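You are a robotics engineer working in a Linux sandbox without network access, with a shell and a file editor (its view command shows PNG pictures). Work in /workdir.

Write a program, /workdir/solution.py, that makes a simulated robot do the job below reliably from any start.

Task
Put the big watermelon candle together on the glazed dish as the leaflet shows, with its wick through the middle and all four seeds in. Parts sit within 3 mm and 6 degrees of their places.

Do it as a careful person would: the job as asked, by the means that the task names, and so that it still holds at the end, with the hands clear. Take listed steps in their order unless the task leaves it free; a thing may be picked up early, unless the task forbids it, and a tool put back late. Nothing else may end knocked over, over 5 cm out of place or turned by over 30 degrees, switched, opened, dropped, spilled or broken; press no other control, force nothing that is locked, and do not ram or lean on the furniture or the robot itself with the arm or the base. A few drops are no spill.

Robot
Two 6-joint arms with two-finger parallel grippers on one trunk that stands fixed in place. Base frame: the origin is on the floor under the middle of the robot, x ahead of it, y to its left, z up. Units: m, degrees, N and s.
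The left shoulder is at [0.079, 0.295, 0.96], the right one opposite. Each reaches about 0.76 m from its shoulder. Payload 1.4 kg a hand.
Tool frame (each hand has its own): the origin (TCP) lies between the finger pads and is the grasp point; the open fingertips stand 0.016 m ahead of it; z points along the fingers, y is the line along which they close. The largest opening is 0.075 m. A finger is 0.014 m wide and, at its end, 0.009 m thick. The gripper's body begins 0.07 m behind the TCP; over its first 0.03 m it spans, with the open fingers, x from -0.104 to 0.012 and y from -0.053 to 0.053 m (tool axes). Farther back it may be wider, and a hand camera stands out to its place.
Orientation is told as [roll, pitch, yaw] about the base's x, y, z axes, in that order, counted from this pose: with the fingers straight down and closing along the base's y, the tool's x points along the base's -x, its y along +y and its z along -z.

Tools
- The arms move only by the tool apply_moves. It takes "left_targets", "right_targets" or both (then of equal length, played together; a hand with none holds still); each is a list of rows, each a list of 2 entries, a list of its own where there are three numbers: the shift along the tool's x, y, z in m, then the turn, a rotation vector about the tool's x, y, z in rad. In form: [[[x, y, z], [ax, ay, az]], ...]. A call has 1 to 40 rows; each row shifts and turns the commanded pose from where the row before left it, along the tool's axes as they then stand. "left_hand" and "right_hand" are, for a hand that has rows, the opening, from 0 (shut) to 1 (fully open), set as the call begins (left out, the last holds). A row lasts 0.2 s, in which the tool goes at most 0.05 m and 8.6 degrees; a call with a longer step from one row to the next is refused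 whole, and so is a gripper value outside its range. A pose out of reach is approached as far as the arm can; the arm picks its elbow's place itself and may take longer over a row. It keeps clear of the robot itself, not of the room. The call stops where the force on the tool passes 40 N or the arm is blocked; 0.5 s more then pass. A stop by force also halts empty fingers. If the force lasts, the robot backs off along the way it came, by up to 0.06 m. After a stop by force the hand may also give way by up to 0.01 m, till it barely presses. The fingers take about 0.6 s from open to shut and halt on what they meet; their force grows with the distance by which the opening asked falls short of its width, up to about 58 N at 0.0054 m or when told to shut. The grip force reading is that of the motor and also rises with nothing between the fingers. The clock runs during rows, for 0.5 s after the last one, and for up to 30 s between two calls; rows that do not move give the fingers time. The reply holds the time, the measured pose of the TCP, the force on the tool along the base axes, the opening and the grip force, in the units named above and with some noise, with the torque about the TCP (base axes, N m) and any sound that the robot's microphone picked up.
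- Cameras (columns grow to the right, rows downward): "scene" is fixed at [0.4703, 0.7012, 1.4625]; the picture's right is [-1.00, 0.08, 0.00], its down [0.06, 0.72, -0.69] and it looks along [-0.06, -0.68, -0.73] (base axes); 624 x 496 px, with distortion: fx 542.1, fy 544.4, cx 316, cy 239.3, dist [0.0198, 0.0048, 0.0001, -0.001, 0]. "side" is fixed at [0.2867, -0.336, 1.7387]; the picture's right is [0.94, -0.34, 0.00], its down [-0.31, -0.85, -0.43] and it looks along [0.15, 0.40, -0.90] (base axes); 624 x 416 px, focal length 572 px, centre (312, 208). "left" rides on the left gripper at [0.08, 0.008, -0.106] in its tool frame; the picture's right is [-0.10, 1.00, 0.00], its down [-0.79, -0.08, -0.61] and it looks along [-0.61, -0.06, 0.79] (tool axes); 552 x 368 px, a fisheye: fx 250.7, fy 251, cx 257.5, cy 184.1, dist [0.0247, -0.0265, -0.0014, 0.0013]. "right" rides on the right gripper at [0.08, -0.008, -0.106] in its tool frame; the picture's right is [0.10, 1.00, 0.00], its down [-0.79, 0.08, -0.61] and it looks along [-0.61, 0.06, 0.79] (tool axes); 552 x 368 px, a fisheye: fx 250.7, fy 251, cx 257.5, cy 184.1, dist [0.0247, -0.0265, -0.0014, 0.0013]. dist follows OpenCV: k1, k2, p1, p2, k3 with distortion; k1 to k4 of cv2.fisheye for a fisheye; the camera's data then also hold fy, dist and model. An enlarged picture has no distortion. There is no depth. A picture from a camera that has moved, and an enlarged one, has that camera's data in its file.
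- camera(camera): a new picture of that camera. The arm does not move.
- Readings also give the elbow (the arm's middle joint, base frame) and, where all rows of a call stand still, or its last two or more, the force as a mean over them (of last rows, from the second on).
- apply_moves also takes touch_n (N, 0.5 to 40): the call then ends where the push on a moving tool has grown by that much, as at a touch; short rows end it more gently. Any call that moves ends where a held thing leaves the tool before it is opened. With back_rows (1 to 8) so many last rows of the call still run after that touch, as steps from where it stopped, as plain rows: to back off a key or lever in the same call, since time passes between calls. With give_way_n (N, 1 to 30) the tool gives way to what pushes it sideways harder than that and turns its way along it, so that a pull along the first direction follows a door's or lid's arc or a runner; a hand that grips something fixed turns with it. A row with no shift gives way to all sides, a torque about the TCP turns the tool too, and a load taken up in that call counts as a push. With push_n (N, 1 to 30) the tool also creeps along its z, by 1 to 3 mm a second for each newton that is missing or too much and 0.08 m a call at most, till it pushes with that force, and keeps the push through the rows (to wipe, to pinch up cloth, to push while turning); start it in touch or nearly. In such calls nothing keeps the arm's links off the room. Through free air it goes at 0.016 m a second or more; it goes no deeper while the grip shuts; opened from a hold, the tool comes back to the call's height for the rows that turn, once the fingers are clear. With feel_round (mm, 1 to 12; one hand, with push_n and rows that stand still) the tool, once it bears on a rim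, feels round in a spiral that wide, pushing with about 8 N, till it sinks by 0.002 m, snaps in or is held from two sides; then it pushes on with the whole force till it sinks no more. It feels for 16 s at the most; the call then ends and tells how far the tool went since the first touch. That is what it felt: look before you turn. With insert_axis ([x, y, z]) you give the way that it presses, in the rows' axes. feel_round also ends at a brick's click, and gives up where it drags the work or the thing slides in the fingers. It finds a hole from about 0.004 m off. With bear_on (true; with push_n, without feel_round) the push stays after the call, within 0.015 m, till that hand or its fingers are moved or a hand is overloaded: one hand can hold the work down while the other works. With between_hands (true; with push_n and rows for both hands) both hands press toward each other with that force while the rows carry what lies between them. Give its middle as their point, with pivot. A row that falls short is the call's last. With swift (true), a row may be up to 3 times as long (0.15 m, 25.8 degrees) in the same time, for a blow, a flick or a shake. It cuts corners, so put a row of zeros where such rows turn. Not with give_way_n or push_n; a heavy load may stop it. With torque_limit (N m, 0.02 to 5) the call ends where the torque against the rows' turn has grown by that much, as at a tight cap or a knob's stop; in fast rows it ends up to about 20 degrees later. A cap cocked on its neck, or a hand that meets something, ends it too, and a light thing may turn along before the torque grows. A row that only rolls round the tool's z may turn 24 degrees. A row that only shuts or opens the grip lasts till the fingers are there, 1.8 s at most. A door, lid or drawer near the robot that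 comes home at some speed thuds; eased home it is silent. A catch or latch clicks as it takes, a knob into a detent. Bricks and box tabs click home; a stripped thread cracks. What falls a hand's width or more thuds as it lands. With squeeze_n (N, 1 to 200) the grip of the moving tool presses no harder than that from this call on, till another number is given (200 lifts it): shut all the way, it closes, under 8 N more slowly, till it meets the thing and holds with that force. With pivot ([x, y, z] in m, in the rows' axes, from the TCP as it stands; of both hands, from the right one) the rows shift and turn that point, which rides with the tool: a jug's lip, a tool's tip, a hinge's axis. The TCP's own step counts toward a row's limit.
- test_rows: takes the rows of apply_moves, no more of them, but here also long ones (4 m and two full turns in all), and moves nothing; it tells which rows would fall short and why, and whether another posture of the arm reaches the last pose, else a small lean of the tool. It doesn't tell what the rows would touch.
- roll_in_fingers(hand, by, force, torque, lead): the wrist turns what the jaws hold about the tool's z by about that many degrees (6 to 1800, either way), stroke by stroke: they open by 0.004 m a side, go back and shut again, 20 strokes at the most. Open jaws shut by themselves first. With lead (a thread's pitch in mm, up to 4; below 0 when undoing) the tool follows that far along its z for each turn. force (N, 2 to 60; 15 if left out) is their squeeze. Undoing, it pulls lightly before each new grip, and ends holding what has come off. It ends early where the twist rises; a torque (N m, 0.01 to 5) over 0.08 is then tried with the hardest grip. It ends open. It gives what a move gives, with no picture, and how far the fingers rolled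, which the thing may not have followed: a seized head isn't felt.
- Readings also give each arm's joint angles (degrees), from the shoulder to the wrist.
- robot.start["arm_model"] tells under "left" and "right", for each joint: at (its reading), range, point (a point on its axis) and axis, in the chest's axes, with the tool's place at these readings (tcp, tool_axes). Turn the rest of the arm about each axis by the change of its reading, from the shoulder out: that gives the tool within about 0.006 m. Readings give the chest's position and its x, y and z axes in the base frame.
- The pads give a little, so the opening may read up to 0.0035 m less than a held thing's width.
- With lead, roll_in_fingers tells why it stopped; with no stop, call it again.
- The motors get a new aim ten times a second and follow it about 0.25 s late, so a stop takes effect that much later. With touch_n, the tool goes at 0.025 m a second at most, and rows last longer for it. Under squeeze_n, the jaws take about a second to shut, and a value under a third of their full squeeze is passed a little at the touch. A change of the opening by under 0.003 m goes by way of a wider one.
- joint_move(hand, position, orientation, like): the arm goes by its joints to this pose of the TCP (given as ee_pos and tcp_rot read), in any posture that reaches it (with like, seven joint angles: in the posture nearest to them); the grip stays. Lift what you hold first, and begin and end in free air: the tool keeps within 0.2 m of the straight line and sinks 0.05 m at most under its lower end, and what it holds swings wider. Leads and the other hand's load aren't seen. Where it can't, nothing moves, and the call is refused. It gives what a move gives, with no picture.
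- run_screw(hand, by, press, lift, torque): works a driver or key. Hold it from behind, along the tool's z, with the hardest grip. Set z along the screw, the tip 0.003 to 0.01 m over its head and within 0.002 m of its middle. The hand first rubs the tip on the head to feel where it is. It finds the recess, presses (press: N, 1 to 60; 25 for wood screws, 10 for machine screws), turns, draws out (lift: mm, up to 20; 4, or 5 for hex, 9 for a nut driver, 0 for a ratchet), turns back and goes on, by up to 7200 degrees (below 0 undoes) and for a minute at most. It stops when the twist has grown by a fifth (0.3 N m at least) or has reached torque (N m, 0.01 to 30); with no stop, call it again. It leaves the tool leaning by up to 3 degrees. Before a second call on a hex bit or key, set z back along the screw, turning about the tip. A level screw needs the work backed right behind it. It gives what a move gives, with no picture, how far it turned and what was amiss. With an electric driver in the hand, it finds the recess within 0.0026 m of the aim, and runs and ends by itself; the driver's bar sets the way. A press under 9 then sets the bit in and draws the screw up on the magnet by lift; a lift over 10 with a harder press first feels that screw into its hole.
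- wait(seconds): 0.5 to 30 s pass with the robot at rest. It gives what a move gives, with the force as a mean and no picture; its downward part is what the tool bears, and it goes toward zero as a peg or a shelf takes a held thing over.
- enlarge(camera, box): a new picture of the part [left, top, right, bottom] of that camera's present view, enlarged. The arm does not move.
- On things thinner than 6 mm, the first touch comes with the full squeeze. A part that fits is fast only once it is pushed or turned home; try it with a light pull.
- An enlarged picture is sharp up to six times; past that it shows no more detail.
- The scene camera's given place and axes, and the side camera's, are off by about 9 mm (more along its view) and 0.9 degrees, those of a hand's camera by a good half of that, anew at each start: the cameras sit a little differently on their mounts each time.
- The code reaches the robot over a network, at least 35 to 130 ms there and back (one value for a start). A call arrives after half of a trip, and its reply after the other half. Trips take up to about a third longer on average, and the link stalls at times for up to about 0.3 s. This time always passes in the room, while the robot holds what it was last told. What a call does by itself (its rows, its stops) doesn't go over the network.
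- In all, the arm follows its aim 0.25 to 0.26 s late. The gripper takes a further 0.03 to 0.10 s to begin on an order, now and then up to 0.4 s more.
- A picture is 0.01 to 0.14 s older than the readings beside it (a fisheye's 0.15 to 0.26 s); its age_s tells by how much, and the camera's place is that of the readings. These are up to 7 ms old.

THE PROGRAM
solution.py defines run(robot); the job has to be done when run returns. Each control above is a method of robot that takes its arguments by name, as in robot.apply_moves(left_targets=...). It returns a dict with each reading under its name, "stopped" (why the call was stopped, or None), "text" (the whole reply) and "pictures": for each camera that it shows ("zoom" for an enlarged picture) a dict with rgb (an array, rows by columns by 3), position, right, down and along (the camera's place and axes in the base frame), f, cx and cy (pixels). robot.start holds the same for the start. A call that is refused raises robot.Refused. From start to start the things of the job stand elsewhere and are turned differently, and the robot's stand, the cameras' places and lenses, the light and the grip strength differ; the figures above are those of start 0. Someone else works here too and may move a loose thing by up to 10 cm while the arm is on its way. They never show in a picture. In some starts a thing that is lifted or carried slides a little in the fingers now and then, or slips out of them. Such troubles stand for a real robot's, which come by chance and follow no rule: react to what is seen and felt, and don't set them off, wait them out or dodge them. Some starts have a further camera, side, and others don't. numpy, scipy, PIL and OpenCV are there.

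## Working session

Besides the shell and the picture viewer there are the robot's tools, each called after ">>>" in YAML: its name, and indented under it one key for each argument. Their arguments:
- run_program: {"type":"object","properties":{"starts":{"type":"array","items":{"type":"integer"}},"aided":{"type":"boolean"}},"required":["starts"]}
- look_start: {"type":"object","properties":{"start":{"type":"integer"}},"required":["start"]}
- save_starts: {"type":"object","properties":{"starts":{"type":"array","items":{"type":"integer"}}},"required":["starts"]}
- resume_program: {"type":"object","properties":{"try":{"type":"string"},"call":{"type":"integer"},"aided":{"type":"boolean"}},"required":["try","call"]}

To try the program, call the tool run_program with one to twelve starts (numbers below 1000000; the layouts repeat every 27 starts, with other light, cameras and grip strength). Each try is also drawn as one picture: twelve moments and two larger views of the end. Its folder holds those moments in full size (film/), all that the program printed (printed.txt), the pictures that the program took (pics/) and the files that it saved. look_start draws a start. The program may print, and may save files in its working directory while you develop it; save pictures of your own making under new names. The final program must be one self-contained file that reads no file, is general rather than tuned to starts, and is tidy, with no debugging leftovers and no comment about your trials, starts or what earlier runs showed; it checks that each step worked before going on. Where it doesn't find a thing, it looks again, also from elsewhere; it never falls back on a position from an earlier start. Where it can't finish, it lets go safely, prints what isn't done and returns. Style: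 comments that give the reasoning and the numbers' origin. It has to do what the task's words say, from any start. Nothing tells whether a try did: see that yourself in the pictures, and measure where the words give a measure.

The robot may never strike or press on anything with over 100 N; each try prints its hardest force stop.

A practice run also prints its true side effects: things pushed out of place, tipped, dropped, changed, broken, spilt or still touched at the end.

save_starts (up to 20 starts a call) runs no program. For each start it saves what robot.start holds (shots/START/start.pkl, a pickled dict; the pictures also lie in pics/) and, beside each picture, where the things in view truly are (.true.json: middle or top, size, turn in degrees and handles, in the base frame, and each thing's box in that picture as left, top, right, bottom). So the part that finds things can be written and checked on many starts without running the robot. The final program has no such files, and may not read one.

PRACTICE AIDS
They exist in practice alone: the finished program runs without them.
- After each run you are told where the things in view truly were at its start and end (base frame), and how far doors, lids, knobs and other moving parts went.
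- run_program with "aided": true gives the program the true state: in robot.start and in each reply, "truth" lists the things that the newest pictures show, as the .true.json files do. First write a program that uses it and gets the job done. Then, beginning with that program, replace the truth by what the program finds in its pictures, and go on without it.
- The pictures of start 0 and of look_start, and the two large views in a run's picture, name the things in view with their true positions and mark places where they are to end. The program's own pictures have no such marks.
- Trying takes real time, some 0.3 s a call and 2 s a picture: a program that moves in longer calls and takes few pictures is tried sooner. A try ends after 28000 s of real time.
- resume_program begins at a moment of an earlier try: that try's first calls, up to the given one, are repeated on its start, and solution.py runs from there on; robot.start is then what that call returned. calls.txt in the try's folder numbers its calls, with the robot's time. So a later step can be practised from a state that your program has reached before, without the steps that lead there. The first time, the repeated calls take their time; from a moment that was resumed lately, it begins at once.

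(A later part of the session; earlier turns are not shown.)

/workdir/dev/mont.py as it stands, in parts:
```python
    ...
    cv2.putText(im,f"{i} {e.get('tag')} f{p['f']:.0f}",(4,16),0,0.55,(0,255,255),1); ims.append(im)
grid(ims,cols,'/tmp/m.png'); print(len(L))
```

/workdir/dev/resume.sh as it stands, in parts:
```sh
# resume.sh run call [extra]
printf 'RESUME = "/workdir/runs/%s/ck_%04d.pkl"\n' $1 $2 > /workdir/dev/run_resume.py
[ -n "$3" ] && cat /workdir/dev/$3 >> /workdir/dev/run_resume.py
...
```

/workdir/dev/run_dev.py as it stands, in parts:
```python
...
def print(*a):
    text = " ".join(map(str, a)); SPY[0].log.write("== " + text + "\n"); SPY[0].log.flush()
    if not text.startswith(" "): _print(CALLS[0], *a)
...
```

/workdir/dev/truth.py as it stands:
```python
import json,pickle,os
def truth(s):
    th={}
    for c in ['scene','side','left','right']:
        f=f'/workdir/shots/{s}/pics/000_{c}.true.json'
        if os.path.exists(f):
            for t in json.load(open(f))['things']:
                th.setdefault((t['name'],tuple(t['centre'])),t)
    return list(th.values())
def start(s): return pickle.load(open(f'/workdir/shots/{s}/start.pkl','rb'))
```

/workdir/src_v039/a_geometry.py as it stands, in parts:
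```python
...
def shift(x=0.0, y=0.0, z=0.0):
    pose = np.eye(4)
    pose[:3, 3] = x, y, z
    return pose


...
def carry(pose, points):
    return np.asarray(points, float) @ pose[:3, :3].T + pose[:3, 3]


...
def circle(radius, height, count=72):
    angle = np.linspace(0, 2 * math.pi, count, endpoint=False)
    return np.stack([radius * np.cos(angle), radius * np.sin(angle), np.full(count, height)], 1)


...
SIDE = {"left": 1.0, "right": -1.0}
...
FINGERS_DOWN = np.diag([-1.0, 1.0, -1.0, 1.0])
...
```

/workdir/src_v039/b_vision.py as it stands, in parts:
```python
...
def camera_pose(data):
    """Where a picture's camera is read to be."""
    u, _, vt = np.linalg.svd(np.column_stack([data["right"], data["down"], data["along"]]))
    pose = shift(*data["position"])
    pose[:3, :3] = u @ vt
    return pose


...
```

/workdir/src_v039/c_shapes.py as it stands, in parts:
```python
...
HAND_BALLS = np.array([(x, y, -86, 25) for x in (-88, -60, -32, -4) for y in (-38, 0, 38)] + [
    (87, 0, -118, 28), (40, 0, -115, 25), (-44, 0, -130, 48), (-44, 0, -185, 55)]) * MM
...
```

```bash
cd /workdir; cat src/e_room.py; ls runs/040_start539 runs/040_start539/film | head -80
```

```text
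# ---------------------------------------------------------------------------------------------
# What stands where
# ---------------------------------------------------------------------------------------------

PARKING = {hand: shift(0.28, 0.38 * side, 1.0) @ tool_turn(0, 8 * DEG)
           for hand, side in SIDE.items()}


class Part:
    def __init__(self, shape, pose):
        self.shape, self.pose = shape, pose
        self.base = None      # the part that it sits on, once it is in the candle
        self.checked = False  # whether the pose has been measured, not only spotted
        self.doubted = False  # whether that measure rests on too little to build with it
        self.lost = False     # whether it is no longer at the pose
        self.pockets_known = False
        self.seen_from = []   # the camera's pose when it was last recognised

    @property
    def solid(self):
        return carry(self.pose, self.shape.solid)

    @property
    def middle(self):
        return carry(self.pose, self.shape.middle)

    @property
    def top(self):
        return self.solid[:, 2].max()

    def is_in(self, other):
        return self.base is not None and (self.base is other or self.base.is_in(other))

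    def is_under(self, other):
        """Whether the other part's middle is within this one's girth."""
        return length(other.middle[:2] - self.middle[:2]) < self.shape.radius

    def posts(self):
        """Upright cylinders that cover it: x, y, radius and top."""
        shape = self.shape
        radius = 2 * MM if shape is WICK else shape.radius
        if self.lost:  # anywhere within the 10 cm by which it may have been moved
            return [(*self.middle[:2], radius + 0.1, BOARD_TOP + max(shape.height, 2 * radius))]
        if is_upright(self.pose):
            return [(*carry(self.pose, [0, 0, shape.height])[:2], radius, self.top)]
        axis = carry(self.pose, np.linspace([0, 0, 0], [0, 0, shape.height], 7))
        return [(x, y, radius, min(z + radius, self.top)) for x, y, z in axis]


def is_upright(pose):
    """A part across the board's edge leans by some degrees; one that has fallen, by far more."""
    return tilt_of(pose) < 15 * DEG


def beyond(sideways, upward):
    """The distance to a block, from those to its side and its top; below zero inside."""
    return (np.hypot(np.maximum(sideways, 0), np.maximum(upward, 0))
            + np.minimum(np.maximum(sideways, upward), 0))


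class Room:
    def __init__(self, board):
        self.board = board                            # the middle of the board's top
        self.leaflet = shift(*board + [LEAFLET_FOOT, 0, TABLE_TOP - BOARD_TOP])  # its foot's line
        self.dish = Part(DISH, shift(*board + DISH_ON_BOARD))
        self.parts = [self.dish]

    def level_at(self, points):
        """The height of the board or the table under the points."""
        on_board = (np.abs(points[..., :2] - self.board[:2]) < BOARD_HALF).all(-1)
        return np.where(on_board, BOARD_TOP, TABLE_TOP)

    def over_ground(self, tool):
        return lowest_tip(tool) - self.level_at(carry(tool, TIPS))

    def can_stand_at(self, point, play):
        """Whether the ground is at the point's height somewhere within the play round it."""
        near = point + box((-play, play), (-play, play), (0,))
        return (np.abs(self.level_at(near) - point[2]) < 4 * MM).any()

    def posts(self, but=None, lost=True):
        return np.array([post for part in self.parts if part is not but and (lost or not part.lost)
                         for post in part.posts()])

    def round_about(self, part, *shapes):
        """The other parts of these shapes within whose girth this one is."""
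        return [other for other in self.parts if other is not part and not other.lost
                and other.shape in shapes and other.is_under(part)]

    def move(self, part, pose):
        """Puts a part at a new pose on the map, along with what sits in it."""
        step = shift(*gap(part.pose, pose)[:2])
        for other in self.parts:
            if other.is_in(part) or part.shape is HEART and other.shape is WICK and other.base:
                other.pose = step @ other.pose
        part.pose = pose

    def off_board(self, points):
        local = points - self.board
        return beyond((np.abs(local[:, :2]) - BOARD_HALF).max(1), local[:, 2])

    def off_rack(self, points):
        corners, points = RACK_SOLID[:, :2] + self.board[:2], points[..., :2]
        return np.maximum(corners.min(0) - points, points - corners.max(0)).max(-1)

    def board_before(self, point, eye):
        """The piece of the board that may hide a point beside it from the eye, if there is one."""
        point, eye = point[:2] - self.board[:2], eye[:2] - self.board[:2]
        if not ((np.abs(point) > BOARD_HALF) & (eye * np.sign(point) < BOARD_HALF)).any():
            return []
        xs, ys = np.clip(point + [[-0.04], [0.04]], -BOARD_HALF, BOARD_HALF).T
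        return [box(xs, ys, (0,)) + self.board]

    def bright_lines(self):
        """Solids round the furniture's edges that shine like a wick."""
        (x, y), thin = BOARD_HALF, np.array([-2.5, 2.5]) * MM
        rim = [box(side * x + thin, (low, low + y / 2), thin) for side in (1, -1)
               for low in np.arange(-2, 2) * y / 2]
        rim += [box((-x, x), side * y + thin, thin) for side in (1, -1)]
        foot = [box((-LEAFLET_LIP, 0.002), (low, low + 0.14), (0, 0.008))
                for low in np.arange(-2, 2) * 0.14]
        return ([solid + self.board for solid in rim + [RACK_SOLID]]
                + [carry(self.leaflet, solid) for solid in foot])

    def clearance(self, points, posts):
        """Each point's distance to the furniture and the posts."""
        local, z = points - self.board, points[:, 2]
        x, y, up = carry(inverse(self.leaflet), points).T
        off_leaflet = np.maximum(up * math.cos(LEAFLET_SLOPE)
                                 - (x + LEAFLET_LIP) * math.sin(LEAFLET_SLOPE),
                                 np.abs(y) - LEAFLET_HALF)
        off_posts = beyond(length(points[:, None, :2] - posts[:, :2]) - posts[:, 2],
                           z[:, None] - posts[:, 3])
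        return np.minimum.reduce([
            beyond(np.maximum(TABLE_NEAR - local[:, 0], local[:, 1] - TABLE_LEFT), z - TABLE_TOP),
            beyond(self.off_rack(points), local[:, 2] - RACK_SOLID[:, 2].max()),
            local[:, 1] - TABLE_RIGHT, self.off_board(points), off_leaflet, off_posts.min(1)])

    def free_places(self, part):
        """Well spread places on the board with room for the part and the fingers round it."""
        reach = part.shape.radius if is_upright(part.pose) else part.shape.height / 2 + 0.01
        limit = BOARD_HALF - reach - 0.012
        places = box(*(np.arange(-half, half, 0.012) for half in limit), (0,)) + self.board
        posts = self.posts(but=part)
        room = np.minimum((length(places[:, None, :2] - posts[:, :2]) - posts[:, 2]).min(1),
                          self.off_rack(places) + 0.01)
        places = places[room > reach + 0.024]
        far = [length(places[:, :2] - arm_root(hand)[:2]) for hand in SIDE]
        # Some that both arms reach, and some at each arm's best distance.
        chosen = []
        for cost, count in [(np.maximum(*far), 4)] + [(abs(each - 0.38), 2) for each in far]:
            cost = cost + 0.1 * length(places - part.middle)
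            for _ in range(count):
                apart = [i for i in np.argsort(cost)
                         if all(length(places[i] - other) > 0.05 for other in chosen)]
                chosen += [places[i] for i in apart[:1]]
        return chosen


runs/040_start539:
calls.log
calls.txt
ck_0348.pkl
ck_0354.pkl
ck_0388.pkl
ck_0417.pkl
ck_0451.pkl
ck_0460.pkl
ck_0655.pkl
ck_0665.pkl
ck_0849.pkl
ck_0858.pkl
film
film.png
fit_0354_0002_seed__refit.jpg
fit_0354_0002_seed__refit.pkl
fit_0354_0003_seed__refit.jpg
fit_0354_0003_seed__refit.pkl
fit_0354_0004_seed__refit.jpg
fit_0354_0004_seed__refit.pkl
fit_0354_0005_seed__refit.jpg
fit_0354_0005_seed__refit.pkl
fit_0354_0006_seed__refit.jpg
fit_0354_0006_seed__refit.pkl
fit_0354_0007_seed__refit.jpg
fit_0354_0007_seed__refit.pkl
fit_0362_0009_dish_follow_dish.jpg
fit_0362_0009_dish_follow_dish.pkl
fit_0363_0033_seed_recognise.jpg
fit_0363_0033_seed_recognise.pkl
fit_0367_0035_dish_follow_dish.jpg
fit_0367_0035_dish_follow_dish.pkl
fit_0368_0059_seed_recognise.jpg
fit_0368_0059_seed_recognise.pkl
fit_0375_0061_seed__refit.jpg
fit_0375_0061_seed__refit.pkl
fit_0375_0062_seed__refit.jpg
fit_0375_0062_seed__refit.pkl
fit_0377_0063_seed__refit.jpg
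fit_0377_0063_seed__refit.pkl
fit_0393_0076_seed_recognise.jpg
fit_0393_0076_seed_recognise.pkl
fit_0395_0078_dish_follow_dish.jpg
fit_0395_0078_dish_follow_dish.pkl
fit_0396_0294_seed_recognise.jpg
fit_0396_0294_seed_recognise.pkl
fit_0401_0296_dish_follow_dish.jpg
fit_0401_0296_dish_follow_dish.pkl
fit_0402_0297_seed__refit.jpg
fit_0402_0297_seed__refit.pkl
fit_0404_0298_seed__refit.jpg
fit_0404_0298_seed__refit.pkl
fit_0407_0301_seed_shift.jpg
fit_0407_0301_seed_shift.pkl
fit_0411_0301_seed_shift.jpg
fit_0411_0301_seed_shift.pkl
fit_0411_0302_heart__refit.jpg
fit_0411_0302_heart__refit.pkl
fit_0417_0303_dish_seated_fit.jpg
fit_0417_0303_dish_seated_fit.pkl
fit_0417_0304_heart_seated_fit.jpg
fit_0417_0304_heart_seated_fit.pkl
fit_0417_0305_seed_seated_fit.jpg
fit_0417_0305_seed_seated_fit.pkl
fit_0417_0306_seed_stuck_fit.jpg
fit_0417_0306_seed_stuck_fit.pkl
fit_0417_0307_seed_stuck_fit.jpg
fit_0417_0307_seed_stuck_fit.pkl
fit_0421_0309_dish_follow_dish.jpg
fit_0421_0309_dish_follow_dish.pkl
fit_0422_0310_dish_seated_fit.jpg
fit_0422_0310_dish_seated_fit.pkl
fit_0422_0311_pith_seated_fit.jpg
fit_0422_0311_pith_seated_fit.pkl
fit_0422_0312_heart_seated_fit.jpg
fit_0422_0312_heart_seated_fit.pkl
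fit_0427_0313_dish_seated_fit.jpg
fit_0427_0313_dish_seated_fit.pkl
fit_0427_0314_pith_seated_fit.jpg
```

```bash
cd /workdir; ls runs/040_start539/film runs/040_start539/pics | head -60; sed -n 1,30p runs/040_start539/calls.txt | cut -c1-200; cat src/d_arm.py
```

```text
runs/040_start539/film:
00_0s.png
01_62s.png
02_172s.png
03_275s.png
04_429s.png
05_835s.png
06_1031s.png
07_1419s.png
08_1747s.png
09_2177s.png
10_3004s.png
11_3123s.png

runs/040_start539/pics:
1001_right.json
1001_right.png
1003_right.json
1003_right.png
1005_right.json
1005_right.png
1007_right.json
1007_right.png
1009_right.json
1009_right.png
1011_right.json
1011_right.png
1015_right.json
1015_right.png
1016_zoom.json
1016_zoom.png
1020_left.json
1020_left.png
1021_zoom.json
1021_zoom.png
1026_left.json
1026_left.png
1027_zoom.json
1027_zoom.png
1031_right.json
1031_right.png
1032_zoom.json
1032_zoom.png
1036_left.json
1036_left.png
1037_zoom.json
1037_zoom.png
1041_left.json
1041_left.png
1042_zoom.json
1042_zoom.png
1046_left.json
1046_left.png
1047_zoom.json
1047_zoom.png
1049_left.json
1049_left.png
1050_zoom.json
1050_zoom.png
1052_scene.json
1 0.8 s joint_move
2 2.0 s apply_moves
3 5.4 s apply_moves
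4 6.1 s joint_move
5 7.3 s apply_moves
6 9.7 s apply_moves
7 13.3 s apply_moves
8 13.3 s camera
9 15.8 s apply_moves
10 18.7 s apply_moves
11 18.7 s camera
12 18.9 s enlarge
13 19.1 s camera
14 23.2 s apply_moves
15 23.3 s camera
16 28.9 s apply_moves
17 28.9 s camera
18 33.8 s apply_moves
19 33.8 s camera
20 38.4 s apply_moves
21 38.4 s camera
22 43.1 s apply_moves
23 43.1 s camera
24 48.0 s apply_moves
25 48.0 s camera
26 55.2 s apply_moves
27 55.2 s camera
28 60.0 s apply_moves
29 60.1 s camera
30 61.5 s apply_moves
# ---------------------------------------------------------------------------------------------
# An arm: its true pose from its readings, and moves that make up for its joints' friction
# ---------------------------------------------------------------------------------------------

class Calibration:
    """Learns from pictures of the board how an arm's true pose differs from the one read.

    The unknowns are the six joints' zeros, the shoulder's pose, the tool's pose on the wrist,
    and how much each joint sags as it turns. USUAL and SPREAD are their means and standard
    deviations on this kind of robot.
    """

    UNITS = np.array([DEG] * 6 + ([MM] * 3 + [DEG] * 3) * 2 + [0.01] * 6)
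    USUAL = UNITS * [0, 0, 0.5, 0, 0, 0, 0, 0, -7.6, 0, -0.95, 0, -1.1, 0, -4.5, 0, -0.15, 0,
                     -0.12, 0, -0.68, -0.77, -1.06, 0]
    SPREAD = UNITS * [1, 1, 1, 2.8, 2.8, 3.2, 18, 18, 6, 0.4, 0.5, 0.2, 0.8, 0.8, 0.6, 0.15, 0.15,
                      0.2, 0.2, 0.3, 0.3, 0.3, 0.3, 0.2]
    USUAL_JOINTS = np.array([0, 0.6, 1.3, 1.0, 0, 0])  # the sag is counted from here
    LEFT_OVER = np.array([0.45 * MM] * 3 + [0.08 * DEG] * 3)  # what the unknowns don't explain

    def __init__(self, hand, mount):
        self.hand, self.mount = hand, mount
        self.sights = []
        self.errors, self.covariance = self.USUAL, np.diag(self.SPREAD ** 2)
        self.terms = self._terms(self.errors)

    def _terms(self, errors):
        root = shift(*arm_root(self.hand))
        return (errors[:6] - errors[18:] * self.USUAL_JOINTS, 1 + errors[18:],
                root @ offset(errors[6:12]) @ inverse(root), offset(errors[12:18]))

    def tool(self, q, errors=None):
        zeros, gains, shoulder, wrist = self.terms if errors is None else self._terms(errors)
        return shoulder @ tool_at(self.hand, q * gains + zeros) @ wrist

    def joints(self, tool):
        zeros, gains, shoulder, wrist = self.terms
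        q = joints_for(self.hand, inverse(shoulder) @ tool @ inverse(wrist))
        return None if q is None else (q - zeros) / gains

    def _linear(self, q):
        """How the camera's pose goes with the unknowns, and its covariance beyond them."""
        slopes = jacobian(lambda errors: self.tool(q, errors) @ self.mount, self.errors)
        lever = np.eye(6)
        lever[:3, 3:] = np.cross(np.eye(3), self.tool(q)[:3, :3] @ self.mount[:3, 3]).T
        return slopes, lever @ np.diag(self.LEFT_OVER ** 2) @ lever.T

    def doubt(self, q):
        """The covariance of the camera's pose at these readings."""
        slopes, noise = self._linear(q)
        return slopes @ self.covariance @ slopes.T + noise

    def add(self, q, camera, information):
        """Takes in that the camera was seen to be at this pose; odd sights come to count less."""
        self.sights.append((q, camera, information))
        linear = [self._linear(sight[0]) for sight in self.sights]
        for round_no in range(3):
            weight = np.diag(self.SPREAD ** -2)
            pull = weight @ (self.USUAL - self.errors)
            for (q, camera, information), (slopes, noise) in zip(self.sights, linear):
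                miss = gap(self.tool(q) @ self.mount, camera)
                trust = information @ np.linalg.inv(np.eye(6) + noise @ information)
                if round_no:
                    trust = trust / (1 + miss @ trust @ miss / 30)
                weight = weight + slopes.T @ trust @ slopes
                pull = pull + slopes.T @ trust @ miss
            self.covariance = np.linalg.inv(weight)
            self.errors = self.errors + self.covariance @ pull
            self.terms = self._terms(self.errors)


def within(across, height, turn, way=UP):
    """A tolerance, as the matrix that measures a miss in it. The height counts along the way."""
    slant = np.eye(6)
    slant[:2, 2] = -way[:2] / way[2]
    return slant / spread_of(across, height, turn)[:, None]


class Arm:
    # A joint moves only while its command leads it by so much, upward or downward (friction
    # over stiffness), and then comes to rest with this scatter.
    LEADS = np.array([[0.55, 1.55, 0.9, 1.15, 1.05, 0.85],
                      [-0.55, -2.05, -1.2, -1.3, -1.1, -0.85]]) * DEG
    # The shoulder's grow with its load: by so much for each metre that the hand is past 0.4 m.
    SHOULDER_LEADS = np.array([2.6, -4.3]) * DEG
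    SCATTER = np.array([0.1, 0.14, 0.15, 0.18, 0.1, 0.1]) * DEG
    RUN_UP = 0.7 * DEG  # over less than this, a joint either sticks or jumps too far
    BACKLASH = np.array([0.03, 0.0, 0.0, 0.07, 0.06, 0.04]) * DEG  # to either side
    JOINT_SETS = [list(joints) for count in range(1, 7)
                  for joints in itertools.combinations(range(6), count)]

    def __init__(self, robot, hand):
        self.robot, self.hand = robot, hand
        self.aim = self._read_tool(robot.start)  # the commanded pose, from which rows go on
        self.q = self._read_joints(robot.start)  # the motors' angles
        self.links = self.q                      # the same less the backlash
        self.leads = self.LEADS.copy()
        self.opening = robot.start[hand + "_gripper_width"]
        self.angles = robot.start[hand + "_joint angles"]
        self.lens = robot.start["pictures"][hand]
        self.calibration = Calibration(hand, inverse(self.aim) @ camera_pose(self.lens))
        self.grey = np.full(3, 135.0)  # the board's colour in this camera
        self.held, self.in_hand = None, None  # the part held, and its pose in the tool's frame
        self.empty_below = 0.0                # the opening that tells that the part is gone
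        self.mishaps = []                     # where the tool was when steps failed

    def _read_tool(self, reply):
        pose = shift(*reply[self.hand + "_ee_pos"])
        pose[:3, :3] = Rotation.from_euler("xyz", reply[self.hand + "_tcp_rot"], True).as_matrix()
        return pose @ FINGERS_DOWN

    def _read_joints(self, reply):
        """The joints' readings, good to 0.035 degrees, refined by the tool's, good to 0.06 mm."""
        side, read = SIDE[self.hand], np.delete(reply[self.hand + "_joint angles"], 2)  # a dummy
        q = (read - [0, 0, 0, 0, 90, 0]) * [-side, 1, 1, 1, side, side] * DEG
        noise = spread_of(0.06, 0.06, 0.035)
        slopes = jacobian(lambda q: tool_at(self.hand, q), q) / noise[:, None]
        miss = gap(tool_at(self.hand, q), self._read_tool(reply)) / noise
        return q + np.linalg.solve(slopes.T @ slopes + np.eye(6) / noise[3] ** 2, slopes.T @ miss)

    @property
    def tool(self):
        return self.calibration.tool(self.links)

    @property
    def camera(self):
        return self.tool @ self.calibration.mount

    # Moving

    def _call(self, rows, **options):
        try:
            reply = self.robot.apply_moves(**{self.hand + "_targets": rows}, **options)
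        except self.robot.Refused as refusal:
            raise Trouble(f"a move of the {self.hand} arm was refused: {refusal}") from refusal
        self._take(reply)

    def _take(self, reply):
        self.angles = reply[self.hand + "_joint angles"]
        self.q = self._read_joints(reply)
        self.links = np.clip(self.links, self.q - self.BACKLASH, self.q + self.BACKLASH)
        self.opening = reply[self.hand + "_gripper_width"]
        stopped = reply["stopped"] or "out of reach" in reply["text"] and "out of reach"
        if stopped:
            self.aim = self._read_tool(reply)  # after a stop, rows go on from near the tool
        if self.held and (self.opening < self.empty_below or "left the tool" in reply["text"]):
            part = self.drop()
            raise Trouble(f"the {part.shape.name} slipped out of the fingers")
        if stopped:
            raise Trouble(f"the {self.hand} arm was stopped: {stopped}")

    def drop(self):
        """Notes that the part has left the fingers and is somewhere below."""
        part, self.held = self.held, None
        part.pose, part.lost = self.tool @ self.in_hand, True
        return part

    def _command(self, commands):
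        """Sends joint commands as rows, within the limits of a row and of a call."""
        poses = [self.aim]
        for q in commands:
            last, pose = poses[-1], tool_at(self.hand, q)
            step = gap(last, pose)
            count = 1 + int(max(length(step[:3]) / 0.048, length(step[3:]) / (8.3 * DEG)))
            poses += [nudged(last, step * k / count) for k in range(1, count + 1)]
        for first in range(1, len(poses), 40):
            rows = []
            for pose in poses[first:first + 40]:
                # Rounded here as the robot would, so that both keep the same aim.
                step = np.round(gap(np.eye(4), inverse(self.aim) @ pose), 4)
                self.aim = self.aim @ offset(step)
                rows.append([step[:3].tolist(), step[3:].tolist()])
            self._call(rows)

    def _lead(self, q, way):
        """How far the command has to be ahead at q for the joints to turn that way, or to rest."""
        leads = self.leads.copy()
        hand = carry(tool_at(self.hand, q), [-0.03, 0, -0.12]) - arm_root(self.hand)
        leads[:, 1] += self.SHOULDER_LEADS * (length(hand[:2]) - 0.4)
        return leads.mean(0) + way * (leads[0] - leads[1]) / 2

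    def _leg(self, start, end, shares):
        """Commands from start to end that lead every joint the way that it turns."""
        way = np.sign(end - start) * (np.abs(end - start) > 1e-5)
        return [q + self._lead(q, way) for q in start + np.outer([0, *shares, 1], end - start)]

    def _land(self, commands, start, end, learning):
        """Lets the arm catch up and takes the lead off. The miss tells what the leads now are."""
        self._command(commands + [commands[-1], end + self._lead(end, 0)])
        for joint in np.flatnonzero(np.abs(end - start) > 0.9 * self.RUN_UP):
            miss = np.clip(end[joint] - self.q[joint], -0.6 * DEG, 0.6 * DEG)
            shares = np.roll([1, 0.4], int(end[joint] < start[joint]))  # less for the other way
            self.leads[:, joint] += learning[joint] * miss * shares
        self.leads = np.clip(self.leads, self.LEADS - 1 * DEG, self.LEADS + 1 * DEG)

    def take_aim(self):
        """Sets the command anew, as the aim kept here drifts from the robot's over many rows."""
        pose = tool_at(self.hand, self.q)
        angles = Rotation.from_matrix((pose @ FINGERS_DOWN)[:3, :3]).as_euler("xyz", True)
        order = {"ee_pos": pose[:3, 3].round(4).tolist(), "tcp_rot": angles.round(1).tolist()}
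        try:
            reply = self.robot.joint_move(hand=self.hand, position=order["ee_pos"],
                                          orientation=order["tcp_rot"], like=self.angles)
        except self.robot.Refused:
            return
        self.aim = self._read_tool({f"{self.hand}_{name}": value for name, value in order.items()})
        self._take(reply)

    def glide(self, end):
        """A move by the joints at some 0.13 m or 28 degrees a second, eased at both ends."""
        start = self.q
        step = gap(tool_at(self.hand, start), tool_at(self.hand, end))
        count = 3 + int(max(length(step[:3]) / 0.026, np.abs(end - start).max() / (5.5 * DEG),
                            length(step[3:]) / (5.5 * DEG)))
        speeds = np.minimum(1.0, np.minimum(0.4 * np.arange(1, count + 1),
                                            0.15 * 2.5 ** np.arange(count)[::-1]))
        commands = self._leg(start, end, np.cumsum(speeds) / speeds.sum())
        self._land(commands, start, end, np.full(6, 0.15))
        # Ten times the usual miss.
        if self.miss(self.calibration.tool(end), TIPS, within(25, 25, 5)) > 1:
            raise Trouble(f"the {self.hand} arm does not follow its command")

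    def joints(self, goal):
        q = self.calibration.joints(goal)
        if q is None or (q < JOINT_LOW).any() or (q > JOINT_HIGH).any():
            raise Trouble(f"the {self.hand} arm does not reach")
        return q

    def miss(self, goal, point, tolerance):
        """How far a point of the tool, and its turn, are off the goal, in tolerances."""
        return length(tolerance @ gap(self.tool @ shift(*point), goal @ shift(*point)))

    def step(self, goal, point, tolerance, free=True):
        """A short, straight move with the joints that promise the least miss.

        Each joint that moves adds its scatter, so those with little to mend are left at rest.
        In free air, a joint with only a little to do first goes back for a run-up.
        """
        wanted = self.joints(goal) - self.links
        slopes = jacobian(lambda q: self.calibration.tool(q) @ shift(*point), self.links + wanted)
        lifts, slopes = slopes[2], tolerance @ slopes
        scatter = (self.SCATTER * length(slopes.T)) ** 2
        best, turns = math.inf, None
        for joints in self.JOINT_SETS:
            these = np.linalg.lstsq(slopes[:, joints], slopes @ wanted, rcond=None)[0]
            left = np.sum((slopes[:, joints] @ these - slopes @ wanted) ** 2)
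            left += scatter[joints].sum()
            if left < best:
                best, turns = left, np.zeros(6)
                turns[joints] = these
        short = (turns != 0) & (np.abs(turns) < self.RUN_UP) & free
        # A run-up that changes the height starts from above.
        way = np.where(short & (np.abs(lifts) > 0.12), -np.sign(lifts), np.sign(turns))
        end = np.where(turns != 0, self.links + turns + way * self.BACKLASH, self.q)
        start = np.where(short, end - way * self.RUN_UP, self.q)
        commands = self._leg(self.q, start, [1]) if short.any() else []
        if short.any():
            self.links = np.where(short, start, self.links)
        # Joints land best when they slow down to under a degree a second.
        left, farthest = [0.0], max(np.abs(end - start).max(), 1e-6)
        while left[0] < farthest:
            left.insert(0, left[0] + np.clip(0.35 * left[0], 0.16 * DEG, 1.5 * DEG))
        commands += self._leg(start, end, 1 - np.array(left[1:]) / farthest)
        # On the way down among things, the shoulder's miss may come from a touch.
        self._land(commands, start, end, 0.35 * np.array([1, free or turns[1] < 0, 1, 1, 1, 1]))

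    def settle(self, goal, point, tolerance, tries=7):
        """Steps toward the goal till the miss is within the tolerance, eased with each try."""
        leads, borne = self.leads.copy(), 0
        for done in range(tries):
            if self.miss(goal, point, tolerance) < 1 + 0.7 * done / tries:
                return
            before = self.tool[2, 3]
            self.step(goal, point, tolerance)
            borne += self.tool[2, 3] + 1 * MM > before > goal[2, 3] + 4 * MM
            if borne == 2:
                break
        self.leads = leads  # if something is in the way, the misses tell nothing of the leads
        if borne == 2 or self.miss(goal, point, tolerance) > 2.5:
            raise Trouble(f"the {self.hand} arm does not come to its aim")

    def rise(self, height):
        """Straight up from among things, so without run-ups."""
        self.step(raised(self.tool, height), TIPS, within(0.7, 4, 2), free=False)

    def sink(self, angle):
        """Turns the shoulder alone. Where the hand is borne, a degree presses with some 3 N."""
        start, end = self.q, self.q + angle * SHOULDER
        shares = np.linspace(0, 1, 2 + int(angle / (0.16 * DEG)))[1:-1]
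        self._land(self._leg(start, end, shares), start, end, np.zeros(6))

    def sink_till_borne(self, angle, times):
        for _ in range(times):
            shoulder = self.q[1]
            self.sink(angle)
            if self.q[1] - shoulder < 0.36 * angle:
                return

    def open_to(self, width, squeeze=200.0):
        still = [[0.0] * 3, [0.0] * 3]
        self._call([still] * 3, squeeze_n=squeeze,
                   **{self.hand + "_hand": min(1.0, width / MAX_OPENING)})

    # Seeing

    def _picture(self, data, masked=True):
        solids = gripper_solids(self.opening) if masked else []
        return Picture(data, self.camera, self.grey).without(
            [carry(self.tool, solid) for solid in solids], 0.6 * MM)

    def look(self):
        return self._picture(self.robot.camera(camera=self.hand)["pictures"][self.hand])

    def zoom(self, points, margin, masked=True):
        """An enlarged picture of a square of the view that takes in the points."""
        view = Picture(self.lens, self.camera, self.grey)
        pixels = np.clip(view.pixels(points), 0, view.size)
        low, high = pixels.min(0), pixels.max(0)
        side = (high - low).max() + 2 * margin * view.scale_at(np.mean(points, 0))
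        side = int(np.clip(side, 92, 360))  # at 92 pixels it is enlarged the full six times
        corner = np.clip((low + high - side) / 2, 0, view.size - side).astype(int)
        reply = self.robot.enlarge(camera=self.hand, box=corner.tolist() + (corner + side).tolist())
        return self._picture(reply["pictures"]["zoom"], masked)
```

View /workdir/start0/pics/000_scene.png

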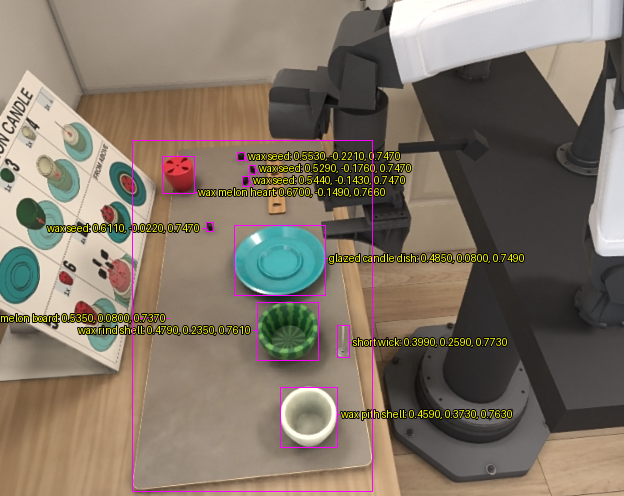

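View /workdir/start0/pics/000_side.png

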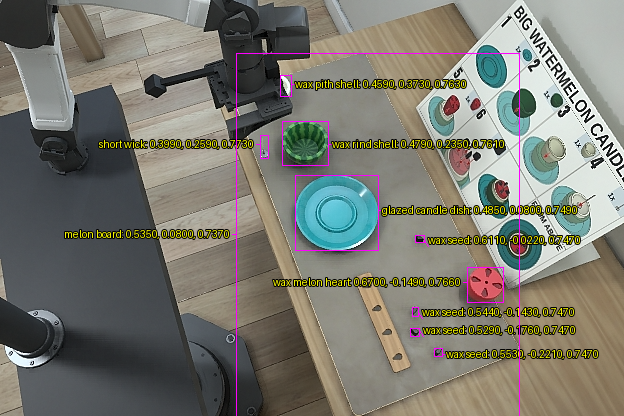

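```bash
cd /workdir; cat dev/lib.py | head -60; sed -n 1,190p src/a_geometry.py; ls shots | head -50
```

```text
import glob,pickle,sys
for f in sorted(glob.glob('/workdir/src/[a-y]_*.py')): exec(compile(open(f).read(),f,'exec'))
from plot import grid,panel
from truth import truth
np.set_printoptions(precision=2,suppress=True,linewidth=200)
U6=np.array([MM]*3+[DEG]*3)
def show(pic,items=(),k=1.0,text='',gain=110,mask=True):
    im=np.clip(pic.colours[...,::-1]*gain,0,255).astype(np.uint8).copy()
    if mask: im[(cv2.dilate(pic.hidden,np.ones((3,3)))>0)&(pic.hidden==0)]=(0,255,255)
    im=cv2.resize(im,None,fx=k,fy=k,interpolation=cv2.INTER_CUBIC if k>1 else cv2.INTER_AREA)
    for edges,pose in items:
        for e in edges(carry(inverse(pose),pic.eye)):
            uv=pic.pixels(carry(pose,e.points))
            if len(uv):
                for u in uv[pic.sees(uv)]*k: im[max(0,int(u[1]-.5)):int(u[1]+1.5),max(0,int(u[0]-.5)):int(u[0]+1.5)]=(255,0,255)
    cv2.putText(im,text,(4,14),0,.45,(255,255,255),1); return im
def unpack(d):
    p=Picture.__new__(Picture); p.__dict__.update(d); p.colours=cv2.imdecode(d['colours'],-1).astype(np.float32)/100; p.hidden=cv2.imdecode(d['hidden'],-1); g=p.colours[...,1]; p.burnt=cv2.imdecode(d['burnt'],-1) if 'burnt' in d else (g>.96*g.max()).astype(np.uint8); return p
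def pack(p): return dict(p.__dict__, colours=cv2.imencode(".png", np.clip(p.colours * 100 + .5, 0, 255).astype(np.uint8))[1], hidden=cv2.imencode(".png", p.hidden)[1], burnt=cv2.imencode(".png", p.burnt)[1])
SH={'rind':RIND,'pith':PITH,'heart':HEART,'wick':WICK,'seed':SEED,'dish':DISH}
def load_survey(f):
    S=pickle.load(open(f,'rb')); T=list({(t['name'],tuple(t['centre'])):t for t in S['truth']}.values())
    d=S['board']+DISH_ON_BOARD-[t['centre'] for t in T if 'dish' in t['name']][0]; d[2]=0
    return [unpack(p) for p in S['pics']],Room(S['board']),T,d
def load_fit(f):
    F=pickle.load(open(f,'rb')); F['pics']=[unpack(p) for p in F['pics']]; return F
def load_ck(f):
    class U(pickle.Unpickler):
        def persistent_load(s,k): return None if k=='robot' else globals()[k]
    return U(open(f,'rb')).load()
def agree(pic,edges,pose,k=1.5,text='',gain=130):
    """green: agreeing, red: not, with the found place in blue"""
    im=show(pic,(),k,text,gain); scale=pic.scale_at(pose[:3,3]); px=max(2.5,.55*MM*scale)
    for e in edges(carry(inverse(pose),pic.eye)):
        if not len(e.points): continue
        pts,n,pl,fd=find_edges(pic,pose,e,px); uv=pic.pixels(carry(pose,pts))
        for u,nn,p,f in zip(uv,n,pl,fd):
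            ok=f and abs((p-u)@nn)<.48*px
            cv2.circle(im,tuple((u*k).astype(int).tolist()),1,(0,255,0) if ok else (0,0,255),-1)
            if f and not ok: cv2.circle(im,tuple((p*k).astype(int).tolist()),1,(255,0,0),-1)
    return im

def wrapped(angle, period=2 * math.pi): return (angle + period / 2) % period - period / 2
"""Puts the watermelon candle together: rind, pith, wick, heart and four seeds, on the dish.

The arms' readings are off by millimetres and degrees, and a seed's pocket has only a millimetre
of play. So the program goes by the hands' cameras:

1. Each arm looks at the board from several poses and is calibrated on its known outline.
2. The parts are spotted in those pictures, and each is measured in enlarged ones by fitting the
   edges of its model.
3. A planner picks the arm and the hold. A part that has fallen, or that no one hold can take into
   the candle, is first stood on the board.
4. Over the candle, one picture shows both the held part and its seat, so that the camera's own
   error drops out.
5. Each seat is measured afterwards. A part that was moved, slipped or sits badly is looked for and
   taken again.
"""

import collections
import itertools
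import math

import cv2
import numpy as np
from scipy.spatial.transform import Rotation

MM = 0.001
DEG = math.pi / 180
UP = np.array([0.0, 0.0, 1.0])


class Trouble(Exception):
    """A step did not work; the text tells what was seen or felt."""


class NotFound(Trouble):
    """A part has been looked for everywhere."""


FAILURES = (Trouble, ValueError)  # a picture that shows too little can leave a fit unsolvable


# ---------------------------------------------------------------------------------------------
# Poses (4 x 4 matrices)
# ---------------------------------------------------------------------------------------------

def shift(x=0.0, y=0.0, z=0.0):
    pose = np.eye(4)
    pose[:3, 3] = x, y, z
    return pose


def spin(axis, angle):
    """A turn about the axis "x", "y" or "z"."""
    i, j = {"x": (1, 2), "y": (2, 0), "z": (0, 1)}[axis]
    pose = np.eye(4)
    pose[i, i] = pose[j, j] = math.cos(angle)
    pose[j, i], pose[i, j] = math.sin(angle), -math.sin(angle)
    return pose


def offset(step):
    """The pose for six numbers: a shift and a rotation vector."""
    pose = shift(*step[:3])
    pose[:3, :3] = cv2.Rodrigues(np.array(step[3:6], float))[0]
    return pose


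def inverse(pose):
    back = np.eye(4)
    back[:3, :3] = pose[:3, :3].T
    back[:3, 3] = -pose[:3, 3] @ pose[:3, :3]
    return back


def carry(pose, points):
    return np.asarray(points, float) @ pose[:3, :3].T + pose[:3, 3]


def nudged(pose, step):
    """The pose shifted, and turned about its own origin, along the outer axes."""
    moved = offset(step)
    moved[:3, :3] = moved[:3, :3] @ pose[:3, :3]
    moved[:3, 3] += pose[:3, 3]
    return moved


def gap(pose, goal):
    """The step with which nudged() takes the pose to the goal."""
    turn = Rotation.from_matrix(goal[:3, :3] @ pose[:3, :3].T).as_rotvec()
    return np.concatenate([goal[:3, 3] - pose[:3, 3], turn])


def raised(pose, height):
    return shift(z=height) @ pose


def spread_of(across, height, turn):
    """The sizes of a step's six numbers, from millimetres and degrees."""
    return np.array([across * MM] * 2 + [height * MM] + [turn * DEG] * 3)


def tilt_of(pose):
    return math.acos(min(1.0, max(-1.0, pose[2, 2])))


def bearing(vector):
    return math.atan2(vector[1], vector[0])


def length(vectors):
    return np.linalg.norm(vectors, axis=-1)


def unit(vectors):
    return vectors / (length(vectors)[..., None] + 1e-12)


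def circle(radius, height, count=72):
    angle = np.linspace(0, 2 * math.pi, count, endpoint=False)
    return np.stack([radius * np.cos(angle), radius * np.sin(angle), np.full(count, height)], 1)


def box(xs, ys, zs):
    return np.array(list(itertools.product(xs, ys, zs)), float)


# ---------------------------------------------------------------------------------------------
# The arm's links, as robot.start["arm_model"] and the readings give them
# ---------------------------------------------------------------------------------------------

SIDE = {"left": 1.0, "right": -1.0}
SHOULDER_OUT, UPPER_ARM, FOREARM, WRIST = 0.02, 0.264, 0.25224, 0.074
ELBOW_KINK = 13.76 * DEG                        # the elbow's reading when the arm is straight
TCP_FROM_WRIST = np.array([0.044, 0.0, 0.1663])  # in the tool's axes
FINGERS_DOWN = np.diag([-1.0, 1.0, -1.0, 1.0])
# Joints: azimuth, shoulder, elbow, wrist pitch, wrist roll, spin.
JOINT_LOW = np.array([-100, -88, 14, -88, -88, -118]) * DEG
JOINT_HIGH = np.array([100, 118, 175, 88, 88, 118]) * DEG
SHOULDER = np.eye(6)[1]
MAX_OPENING = 0.075


def arm_root(hand):
    return np.array([0.06, 0.3 * SIDE[hand], 0.96])


def tool_turn(heading, pitch):
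    """The fingers close along a level line and point toward the heading by the pitch."""
    return spin("z", heading) @ spin("y", -pitch) @ FINGERS_DOWN


def tool_at(hand, q):
    """The tool's pose for the joint angles q."""
    forearm, wrist = q[1] + q[2] - ELBOW_KINK, q[1] + q[2] + q[3]
    out = (SHOULDER_OUT + UPPER_ARM * math.sin(q[1]) + FOREARM * math.sin(forearm)
           + WRIST * math.sin(wrist))
    up = UPPER_ARM * math.cos(q[1]) + FOREARM * math.cos(forearm) + WRIST * math.cos(wrist)
    pose = (spin("z", q[0]) @ spin("y", wrist - math.pi) @ spin("x", q[4]) @ spin("z", q[5])
            @ FINGERS_DOWN)
    pose[:3, 3] = (arm_root(hand) + [out * math.cos(q[0]), out * math.sin(q[0]), up]
                   + pose[:3, :3] @ TCP_FROM_WRIST)
    return pose


def joints_for(hand, pose):
    """The joint angles (elbow up) for a pose of the tool, or None beyond the arm's length."""
    centre = pose[:3, 3] - pose[:3, :3] @ TCP_FROM_WRIST - arm_root(hand)
    azimuth = bearing(centre)
    turn = spin("z", -azimuth) @ pose @ FINGERS_DOWN
    wrist = math.atan2(turn[0, 2], turn[2, 2]) + math.pi
    out = math.hypot(centre[0], centre[1]) - SHOULDER_OUT - WRIST * math.sin(wrist)
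    up = centre[2] - WRIST * math.cos(wrist)
    cosine = (out ** 2 + up ** 2 - UPPER_ARM ** 2 - FOREARM ** 2) / (2 * UPPER_ARM * FOREARM)
    if abs(cosine) > 1:
        return None
    bend = math.acos(cosine)
    shoulder = math.atan2(out, up) - math.atan2(FOREARM * math.sin(bend),
                                                UPPER_ARM + FOREARM * cosine)
    elbow = bend + ELBOW_KINK
    return np.array([azimuth, shoulder, elbow, wrist - shoulder - elbow,
                     -math.asin(min(1.0, max(-1.0, turn[1, 2]))),
                     math.atan2(turn[1, 0], turn[1, 1])])


def jacobian(pose_of, values, step=1e-5):
    """How pose_of(values) shifts and turns with each of the values."""
    pose = pose_of(values)
    return np.stack([gap(pose, pose_of(values + step * row)) for row in np.eye(len(values))],
                    1) / step


0
1
10
11
12
13
14
15
16
17
18
19
2
20
21
22
23
24
25
26
3
4
5
6
7
8
9
```

```bash
cd /workdir; sed -n 1,110p src/b_vision.py; cd runs/040_start539; sh ../../dev/cl.sh 346 378 230; ls pics | grep -E "scene|side"
```

```text
# ---------------------------------------------------------------------------------------------
# Pictures
# ---------------------------------------------------------------------------------------------

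def ramp(value, low, high):
    return np.clip((value - low) / (high - low), 0.0, 1.0)


def tone(colours, name):
    """How much colours look like a material, from 0 to 1.

    The colours are relative to the grey board's, which takes out the camera's cast and the
    light's strength. Hues are judged by ratios, so that shade does not change them. Each ramp
    lies between the material's value and that of the things it is seen against.
    """
    r, g, b = (colours[..., i] + 0.1 for i in range(3))  # the 0.1 calms the grain in dark pixels
    if name == "red":
        return ramp(r / g, 1.35, 1.9)
    if name == "green":
        return np.minimum(ramp(g / r, 1.04, 1.4), ramp(g / b, 0.92, 1.08))
    if name == "teal":
        return ramp(np.minimum(g, b) / r, 1.08, 1.5)
    if name == "wood":
        return ramp(r / b, 1.05, 1.55)
    if name == "grey":
        return 1 - ramp(r / b, 1.0, 1.55)
    if name == "lit red":
        return ramp(r, 0.5, 2.0)
    if name == "pale":
        return ramp(np.log(g), -0.9, 0.9)
    if name == "steel":  # bright and a little blue
        return ramp(np.log(b) + 1.5 * np.clip(np.log(b / r), -0.05, 0.2), -0.9, 1.1)
    return 1 - ramp(np.maximum(np.maximum(r, g), b), 0.3, 1.2)  # dark


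def camera_pose(data):
    """Where a picture's camera is read to be."""
    u, _, vt = np.linalg.svd(np.column_stack([data["right"], data["down"], data["along"]]))
    pose = shift(*data["position"])
    pose[:3, :3] = u @ vt
    return pose


def sample(image, pixels):
    """The image's values at pixel places (a pixel's middle lies at its index + 0.5)."""
    flat = np.clip(pixels.reshape(-1, 2), -9, 9999).astype(np.float32) - 0.5
    rows = np.resize(flat, (len(flat) // 1024 + 1, 1024, 2))  # remap takes no very long rows
    values = cv2.remap(image, rows, None, cv2.INTER_LINEAR, borderMode=cv2.BORDER_REPLICATE)
    return values.reshape(-1, *image.shape[2:])[:len(flat)].reshape(pixels.shape[:-1]
                                                                     + image.shape[2:])


class Picture:
    """A hand camera's picture, fisheye or enlarged, with the camera's pose."""

    def __init__(self, data, pose, grey):
        self.colours = (data["rgb"] / grey).astype(np.float32)
        self.burnt = (data["rgb"][..., 1] > 245).astype(np.uint8)
        self.pose = pose
        self.focal = np.array([data["f"], data.get("fy", data["f"])], float)
        self.centre = np.array([data["cx"], data["cy"]], float)
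        self.lens = np.array(data["dist"], float) if data.get("model") == "fisheye" else None
        self.size = np.array(self.colours.shape[1::-1])
        self.hidden = np.ones(self.colours.shape[:2], np.uint8)  # 1 where there is nothing to see
        self.hidden[2:-2, 2:-2] = 0
        if self.lens is not None:
            # The fisheye's picture ends in a black ring, some 63 degrees from its axis.
            v, u = np.indices(self.hidden.shape)
            self.hidden[np.hypot(u - self.centre[0], v - self.centre[1]) > 1.05 * data["f"]] = 1

    @property
    def eye(self):
        return self.pose[:3, 3]

    def pixels(self, points):
        local = (np.asarray(points, float) - self.eye) @ self.pose[:3, :3]
        if self.lens is None:
            scale = 1 / np.maximum(local[..., 2], 1e-4)
        else:
            off_axis = length(local[..., :2]) + 1e-12
            angle = np.minimum(np.arctan2(off_axis, local[..., 2]), 1.5)
            scale = angle * (1 + angle ** 2 * np.polyval(self.lens[::-1], angle ** 2)) / off_axis
        return local[..., :2] * scale[..., None] * self.focal + self.centre

    def scale_at(self, point):
        """Pixels per metre."""
        return self.focal[0] / length(point - self.eye)

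    def sees(self, pixels):
        return sample(self.hidden, pixels) == 0

    def silhouette(self, points, margin=0):
        """A mask of the points' convex hull, grown by the margin in pixels."""
        mask = np.zeros_like(self.hidden)
        corners = np.clip(self.pixels(points) - 0.5, -3000, 3000) * 8
        hull = cv2.convexHull(corners.astype(np.int32))
        cv2.fillConvexPoly(mask, hull, 1, cv2.LINE_8, 3)
        if margin >= 1:
            cv2.polylines(mask, [hull], True, 1, int(2 * margin), cv2.LINE_8, 3)
        return mask

    def without(self, solids, margin=1.0 * MM):
        """The same picture with convex solids blanked out, each with a margin around it."""
        rest = Picture.__new__(Picture)
        rest.__dict__.update(self.__dict__, hidden=self.hidden.copy())
        for points in solids:
            if ((points - self.eye) @ self.pose[:3, 2]).min() > 0.01 or self.lens is not None:
                rest.hidden |= self.silhouette(points, 1 + margin * self.scale_at(points.mean(0)))
        return rest

349 joint_move take_aim<take<move_one<_spy_move<advance<_spy_advance 
350 open_to<take<move_one<_spy_move<advance left n=3 p=[0.4481,0.119,0.9188] F=[1.2,-0.9,1.1] w=0.038 g=0.2 
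351 glide<_travel left n=26 p=[0.647,0.0831,0.7998] F=[-2.2,0.9,-0.1] w=0.038 g=0.0 
 turn 6.4 29.5 -21.7 -40.4 19.8 89.4 miss 0.15 0.26 -0.73 -0.03 -0.27 -0.26 mm [2.7 0. 1.7]
352 glide<_travel left n=8 p=[0.64,0.0838,0.7848] F=[-7.0,3.6,-0.6] w=0.038 g=0.0 
 turn -0.2 -1.2 6.1 -4.4 0.3 0.3 miss -0.03 -0.61 1.00 -0.89 -0.07 0.12 mm [ 0.3 -0.8 1.9]
353 camera look<look<_close_in<take<move_one<_spy_move 
354 enlarge zoom<_close_in<take<move_one<_spy_move<advance 
== the seed is not where it was seen
355 joint_move take_aim<recover<advance<_spy_advance<build 
356 open_to<withdraw<recover<advance<_spy_advance left n=3 p=[0.6417,0.0836,0.7869] F=[-0.5,-0.1,0.0] w=0.0472 g=0.2 
357 joint_move take_aim<recover<advance<_spy_advance<build 
358 open_to<views<examine<bring_map_up_to_date<advance left n=3 p=[0.6376,0.0845,0.7813] F=[2.4,-0.4,-0.8] w=0.0748 g=0.1 
359 glide<_travel left n=9 p=[0.6397,0.0851,0.845] F=[-2.0,0.4,0.1] w=0.0748 g=0.0 
 turn 0.1 -3.5 -7.0 10.4 -0.1 -0.1 miss 0.09 0.08 -0.86 0.42 -0.20 -0.14 mm [ 1.7 -0.2 3.7]
360 glide<_travel left n=25 p=[0.6084,0.0896,0.8359] F=[2.8,-2.4,-0.1] w=0.0748 g=0.0 
 turn -5.3 -6.8 16.6 -4.2 -5.4 -93.5 miss 0.12 0.17 0.19 -0.19 -0.09 0.16 mm [-0.2 1.2 -2.7]
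361 glide<_travel left n=8 p=[0.6081,0.0891,0.8022] F=[3.8,-2.4,-0.3] w=0.0748 g=0.0 
 turn -0.2 2.7 3.0 -5.9 0.1 -0.1 miss 0.10 -0.18 0.05 0.28 -0.10 -0.12 mm [-0.3 1. 1. ]
362 camera look<look<examine<bring_map_up_to_date<advance<_spy_advance 
363 enlarge zoom<examine<bring_map_up_to_date<advance<_spy_advance<build 
364 glide<_travel left n=8 p=[0.6097,0.0911,0.849] F=[-0.6,1.0,-1.3] w=0.0748 g=0.0 
 turn 0.1 -3.3 -4.0 7.4 0.0 -0.0 miss 0.13 -0.02 -0.50 0.39 0.07 -0.33 mm [1.5 1. 2.8]
365 glide<_travel left n=34 p=[0.618,0.1028,0.8511] F=[1.5,0.0,-0.6] w=0.0748 g=0.1 
 turn 15.8 -4.3 9.3 -7.2 -23.0 139.8 miss -0.14 -0.03 -0.11 0.07 -0.16 0.01 mm [-0.3 -1.9 1. ]
366 glide<_travel left n=8 p=[0.6157,0.1036,0.8021] F=[-2.2,0.7,-1.3] w=0.0748 g=0.1 
 turn 0.1 3.9 3.6 -7.5 0.2 0.0 miss -0.10 0.29 -0.13 0.56 -0.09 0.12 mm [-2.4 -0.8 -3. ]
367 camera look<look<examine<bring_map_up_to_date<advance<_spy_advance 
368 enlarge zoom<examine<bring_map_up_to_date<advance<_spy_advance<build 
== move seed
369 joint_move take_aim<take<move_one<_spy_move<advance<_spy_advance 
370 open_to<take<move_one<_spy_move<advance left n=3 p=[0.6166,0.1032,0.8033] F=[1.7,-0.6,-0.2] w=0.0378 g=0.0 
371 glide<_travel left n=7 p=[0.6166,0.1044,0.8126] F=[2.5,-0.4,-0.1] w=0.0378 g=0.0 
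 turn -0.0 -1.1 -0.7 1.8 -0.0 -0.0 miss 0.11 0.35 -0.42 0.37 0.04 -0.28 mm [ 0.2 1.2 -1.8]
372 glide<_travel left n=17 p=[0.6388,0.0833,0.8119] F=[5.8,-2.1,-0.8] w=0.0378 g=0.1 
 turn -10.9 9.9 -22.9 8.7 28.7 -45.7 miss 0.01 0.45 -0.71 0.64 -0.14 0.12 mm [-0.5 -0.1 -1.5]
373 glide<_travel left n=8 p=[0.6391,0.082,0.7824] F=[3.1,-1.6,0.1] w=0.0378 g=0.0 
 turn -0.0 1.6 3.5 -5.5 0.2 -0.1 miss -0.11 0.42 -0.66 0.40 0.07 0.10 mm [-0.1 -1.1 -1. ]
374 camera look<look<_close_in<take<move_one<_spy_move 
375 enlarge zoom<_close_in<take<move_one<_spy_move<advance 
376 step<settle left n=18 p=[0.6387,0.0828,0.7657] F=[4.7,-2.8,-0.7] w=0.0378 g=0.0 
 turn 0.0 0.0 4.2 -5.0 0.7 1.6 miss 0.08 0.28 -0.49 0.40 -0.05 0.13 mm [ 0.3 0.6 -0.7]
377 enlarge zoom<_close_in<take<move_one<_spy_move<advance 
378 open_to<take<move_one<_spy_move<advance left n=3 p=[0.6387,0.0829,0.7657] F=[6.4,-2.5,-0.6] w=0.0138 g=5.3 
1052_scene.json
1052_scene.png
```

```bash
cd /workdir; cat > /tmp/ov.py <<'EOF'
import sys; sys.path.insert(0,'/workdir/dev')
exec(open('/workdir/dev/lib.py').read())
def proj(d,P):
    pose=camera_pose(d); L=(P-pose[:3,3])@pose[:3,:3]
    return L[:,:2]/L[:,2:]*[d['f'],d.get('fy',d['f'])]+[d['cx'],d['cy']], d['f']/L[:,2]
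out=[]
for s in [int(a) for a in sys.argv[1:]]:
    S=pickle.load(open(f'shots/{s}/start.pkl','rb'))
    for cam in ('scene','side'):
        if cam not in S['pictures']: continue
        d=S['pictures'][cam]
        for hand in SIDE:
            pose=shift(*S[hand+'_ee_pos']); pose[:3,:3]=Rotation.from_euler('xyz',S[hand+'_tcp_rot'],True).as_matrix(); pose=pose@FINGERS_DOWN
            c,_=proj(d,carry(pose,[[0.01,0,-0.1]])); c=c[0]
            h,w=d['rgb'].shape[:2]
            if not (40<c[0]<w-40 and 30<c[1]<h-30): continue
            k=2.5; R=130
            M=np.array([[k,0,-k*(c[0]-R)],[0,k,-k*(c[1]-R)]])
            im=cv2.warpAffine(np.clip((d['rgb'][...,::-1]/255.)**.6*255,0,255).astype(np.uint8),M,(int(2*R*k),int(2*R*k)),flags=cv2.INTER_CUBIC)
            uv,sc=proj(d,carry(pose,HAND_BALLS[:,:3]))
            for u,q,r in zip(uv,sc,HAND_BALLS[:,3]):
                cv2.circle(im,tuple(((u-c+R)*k).astype(int).tolist()),int(q*r*k),(0,255,255),1)
            uv,_=proj(d,carry(pose,[[0.08,0.008*SIDE[hand],-0.106],[0,0.0375,0.016],[0,-0.0375,0.016]]))
            for u in uv: cv2.circle(im,tuple(((u-c+R)*k).astype(int).tolist()),3,(0,0,255),-1)
            cv2.putText(im,f'{s} {cam} {hand}',(4,14),0,.5,(255,255,255),1)
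            out.append(im)
out=out[:6]
while len(out)%3: out.append(out[0]*0)
cv2.imwrite('/tmp/m.png',np.vstack([np.hstack(out[i:i+3]) for i in range(0,len(out),3)]))
print(len(out))
EOF
python3 /tmp/ov.py 0 1 2 3 4 5 6 7
```

```text
6
```

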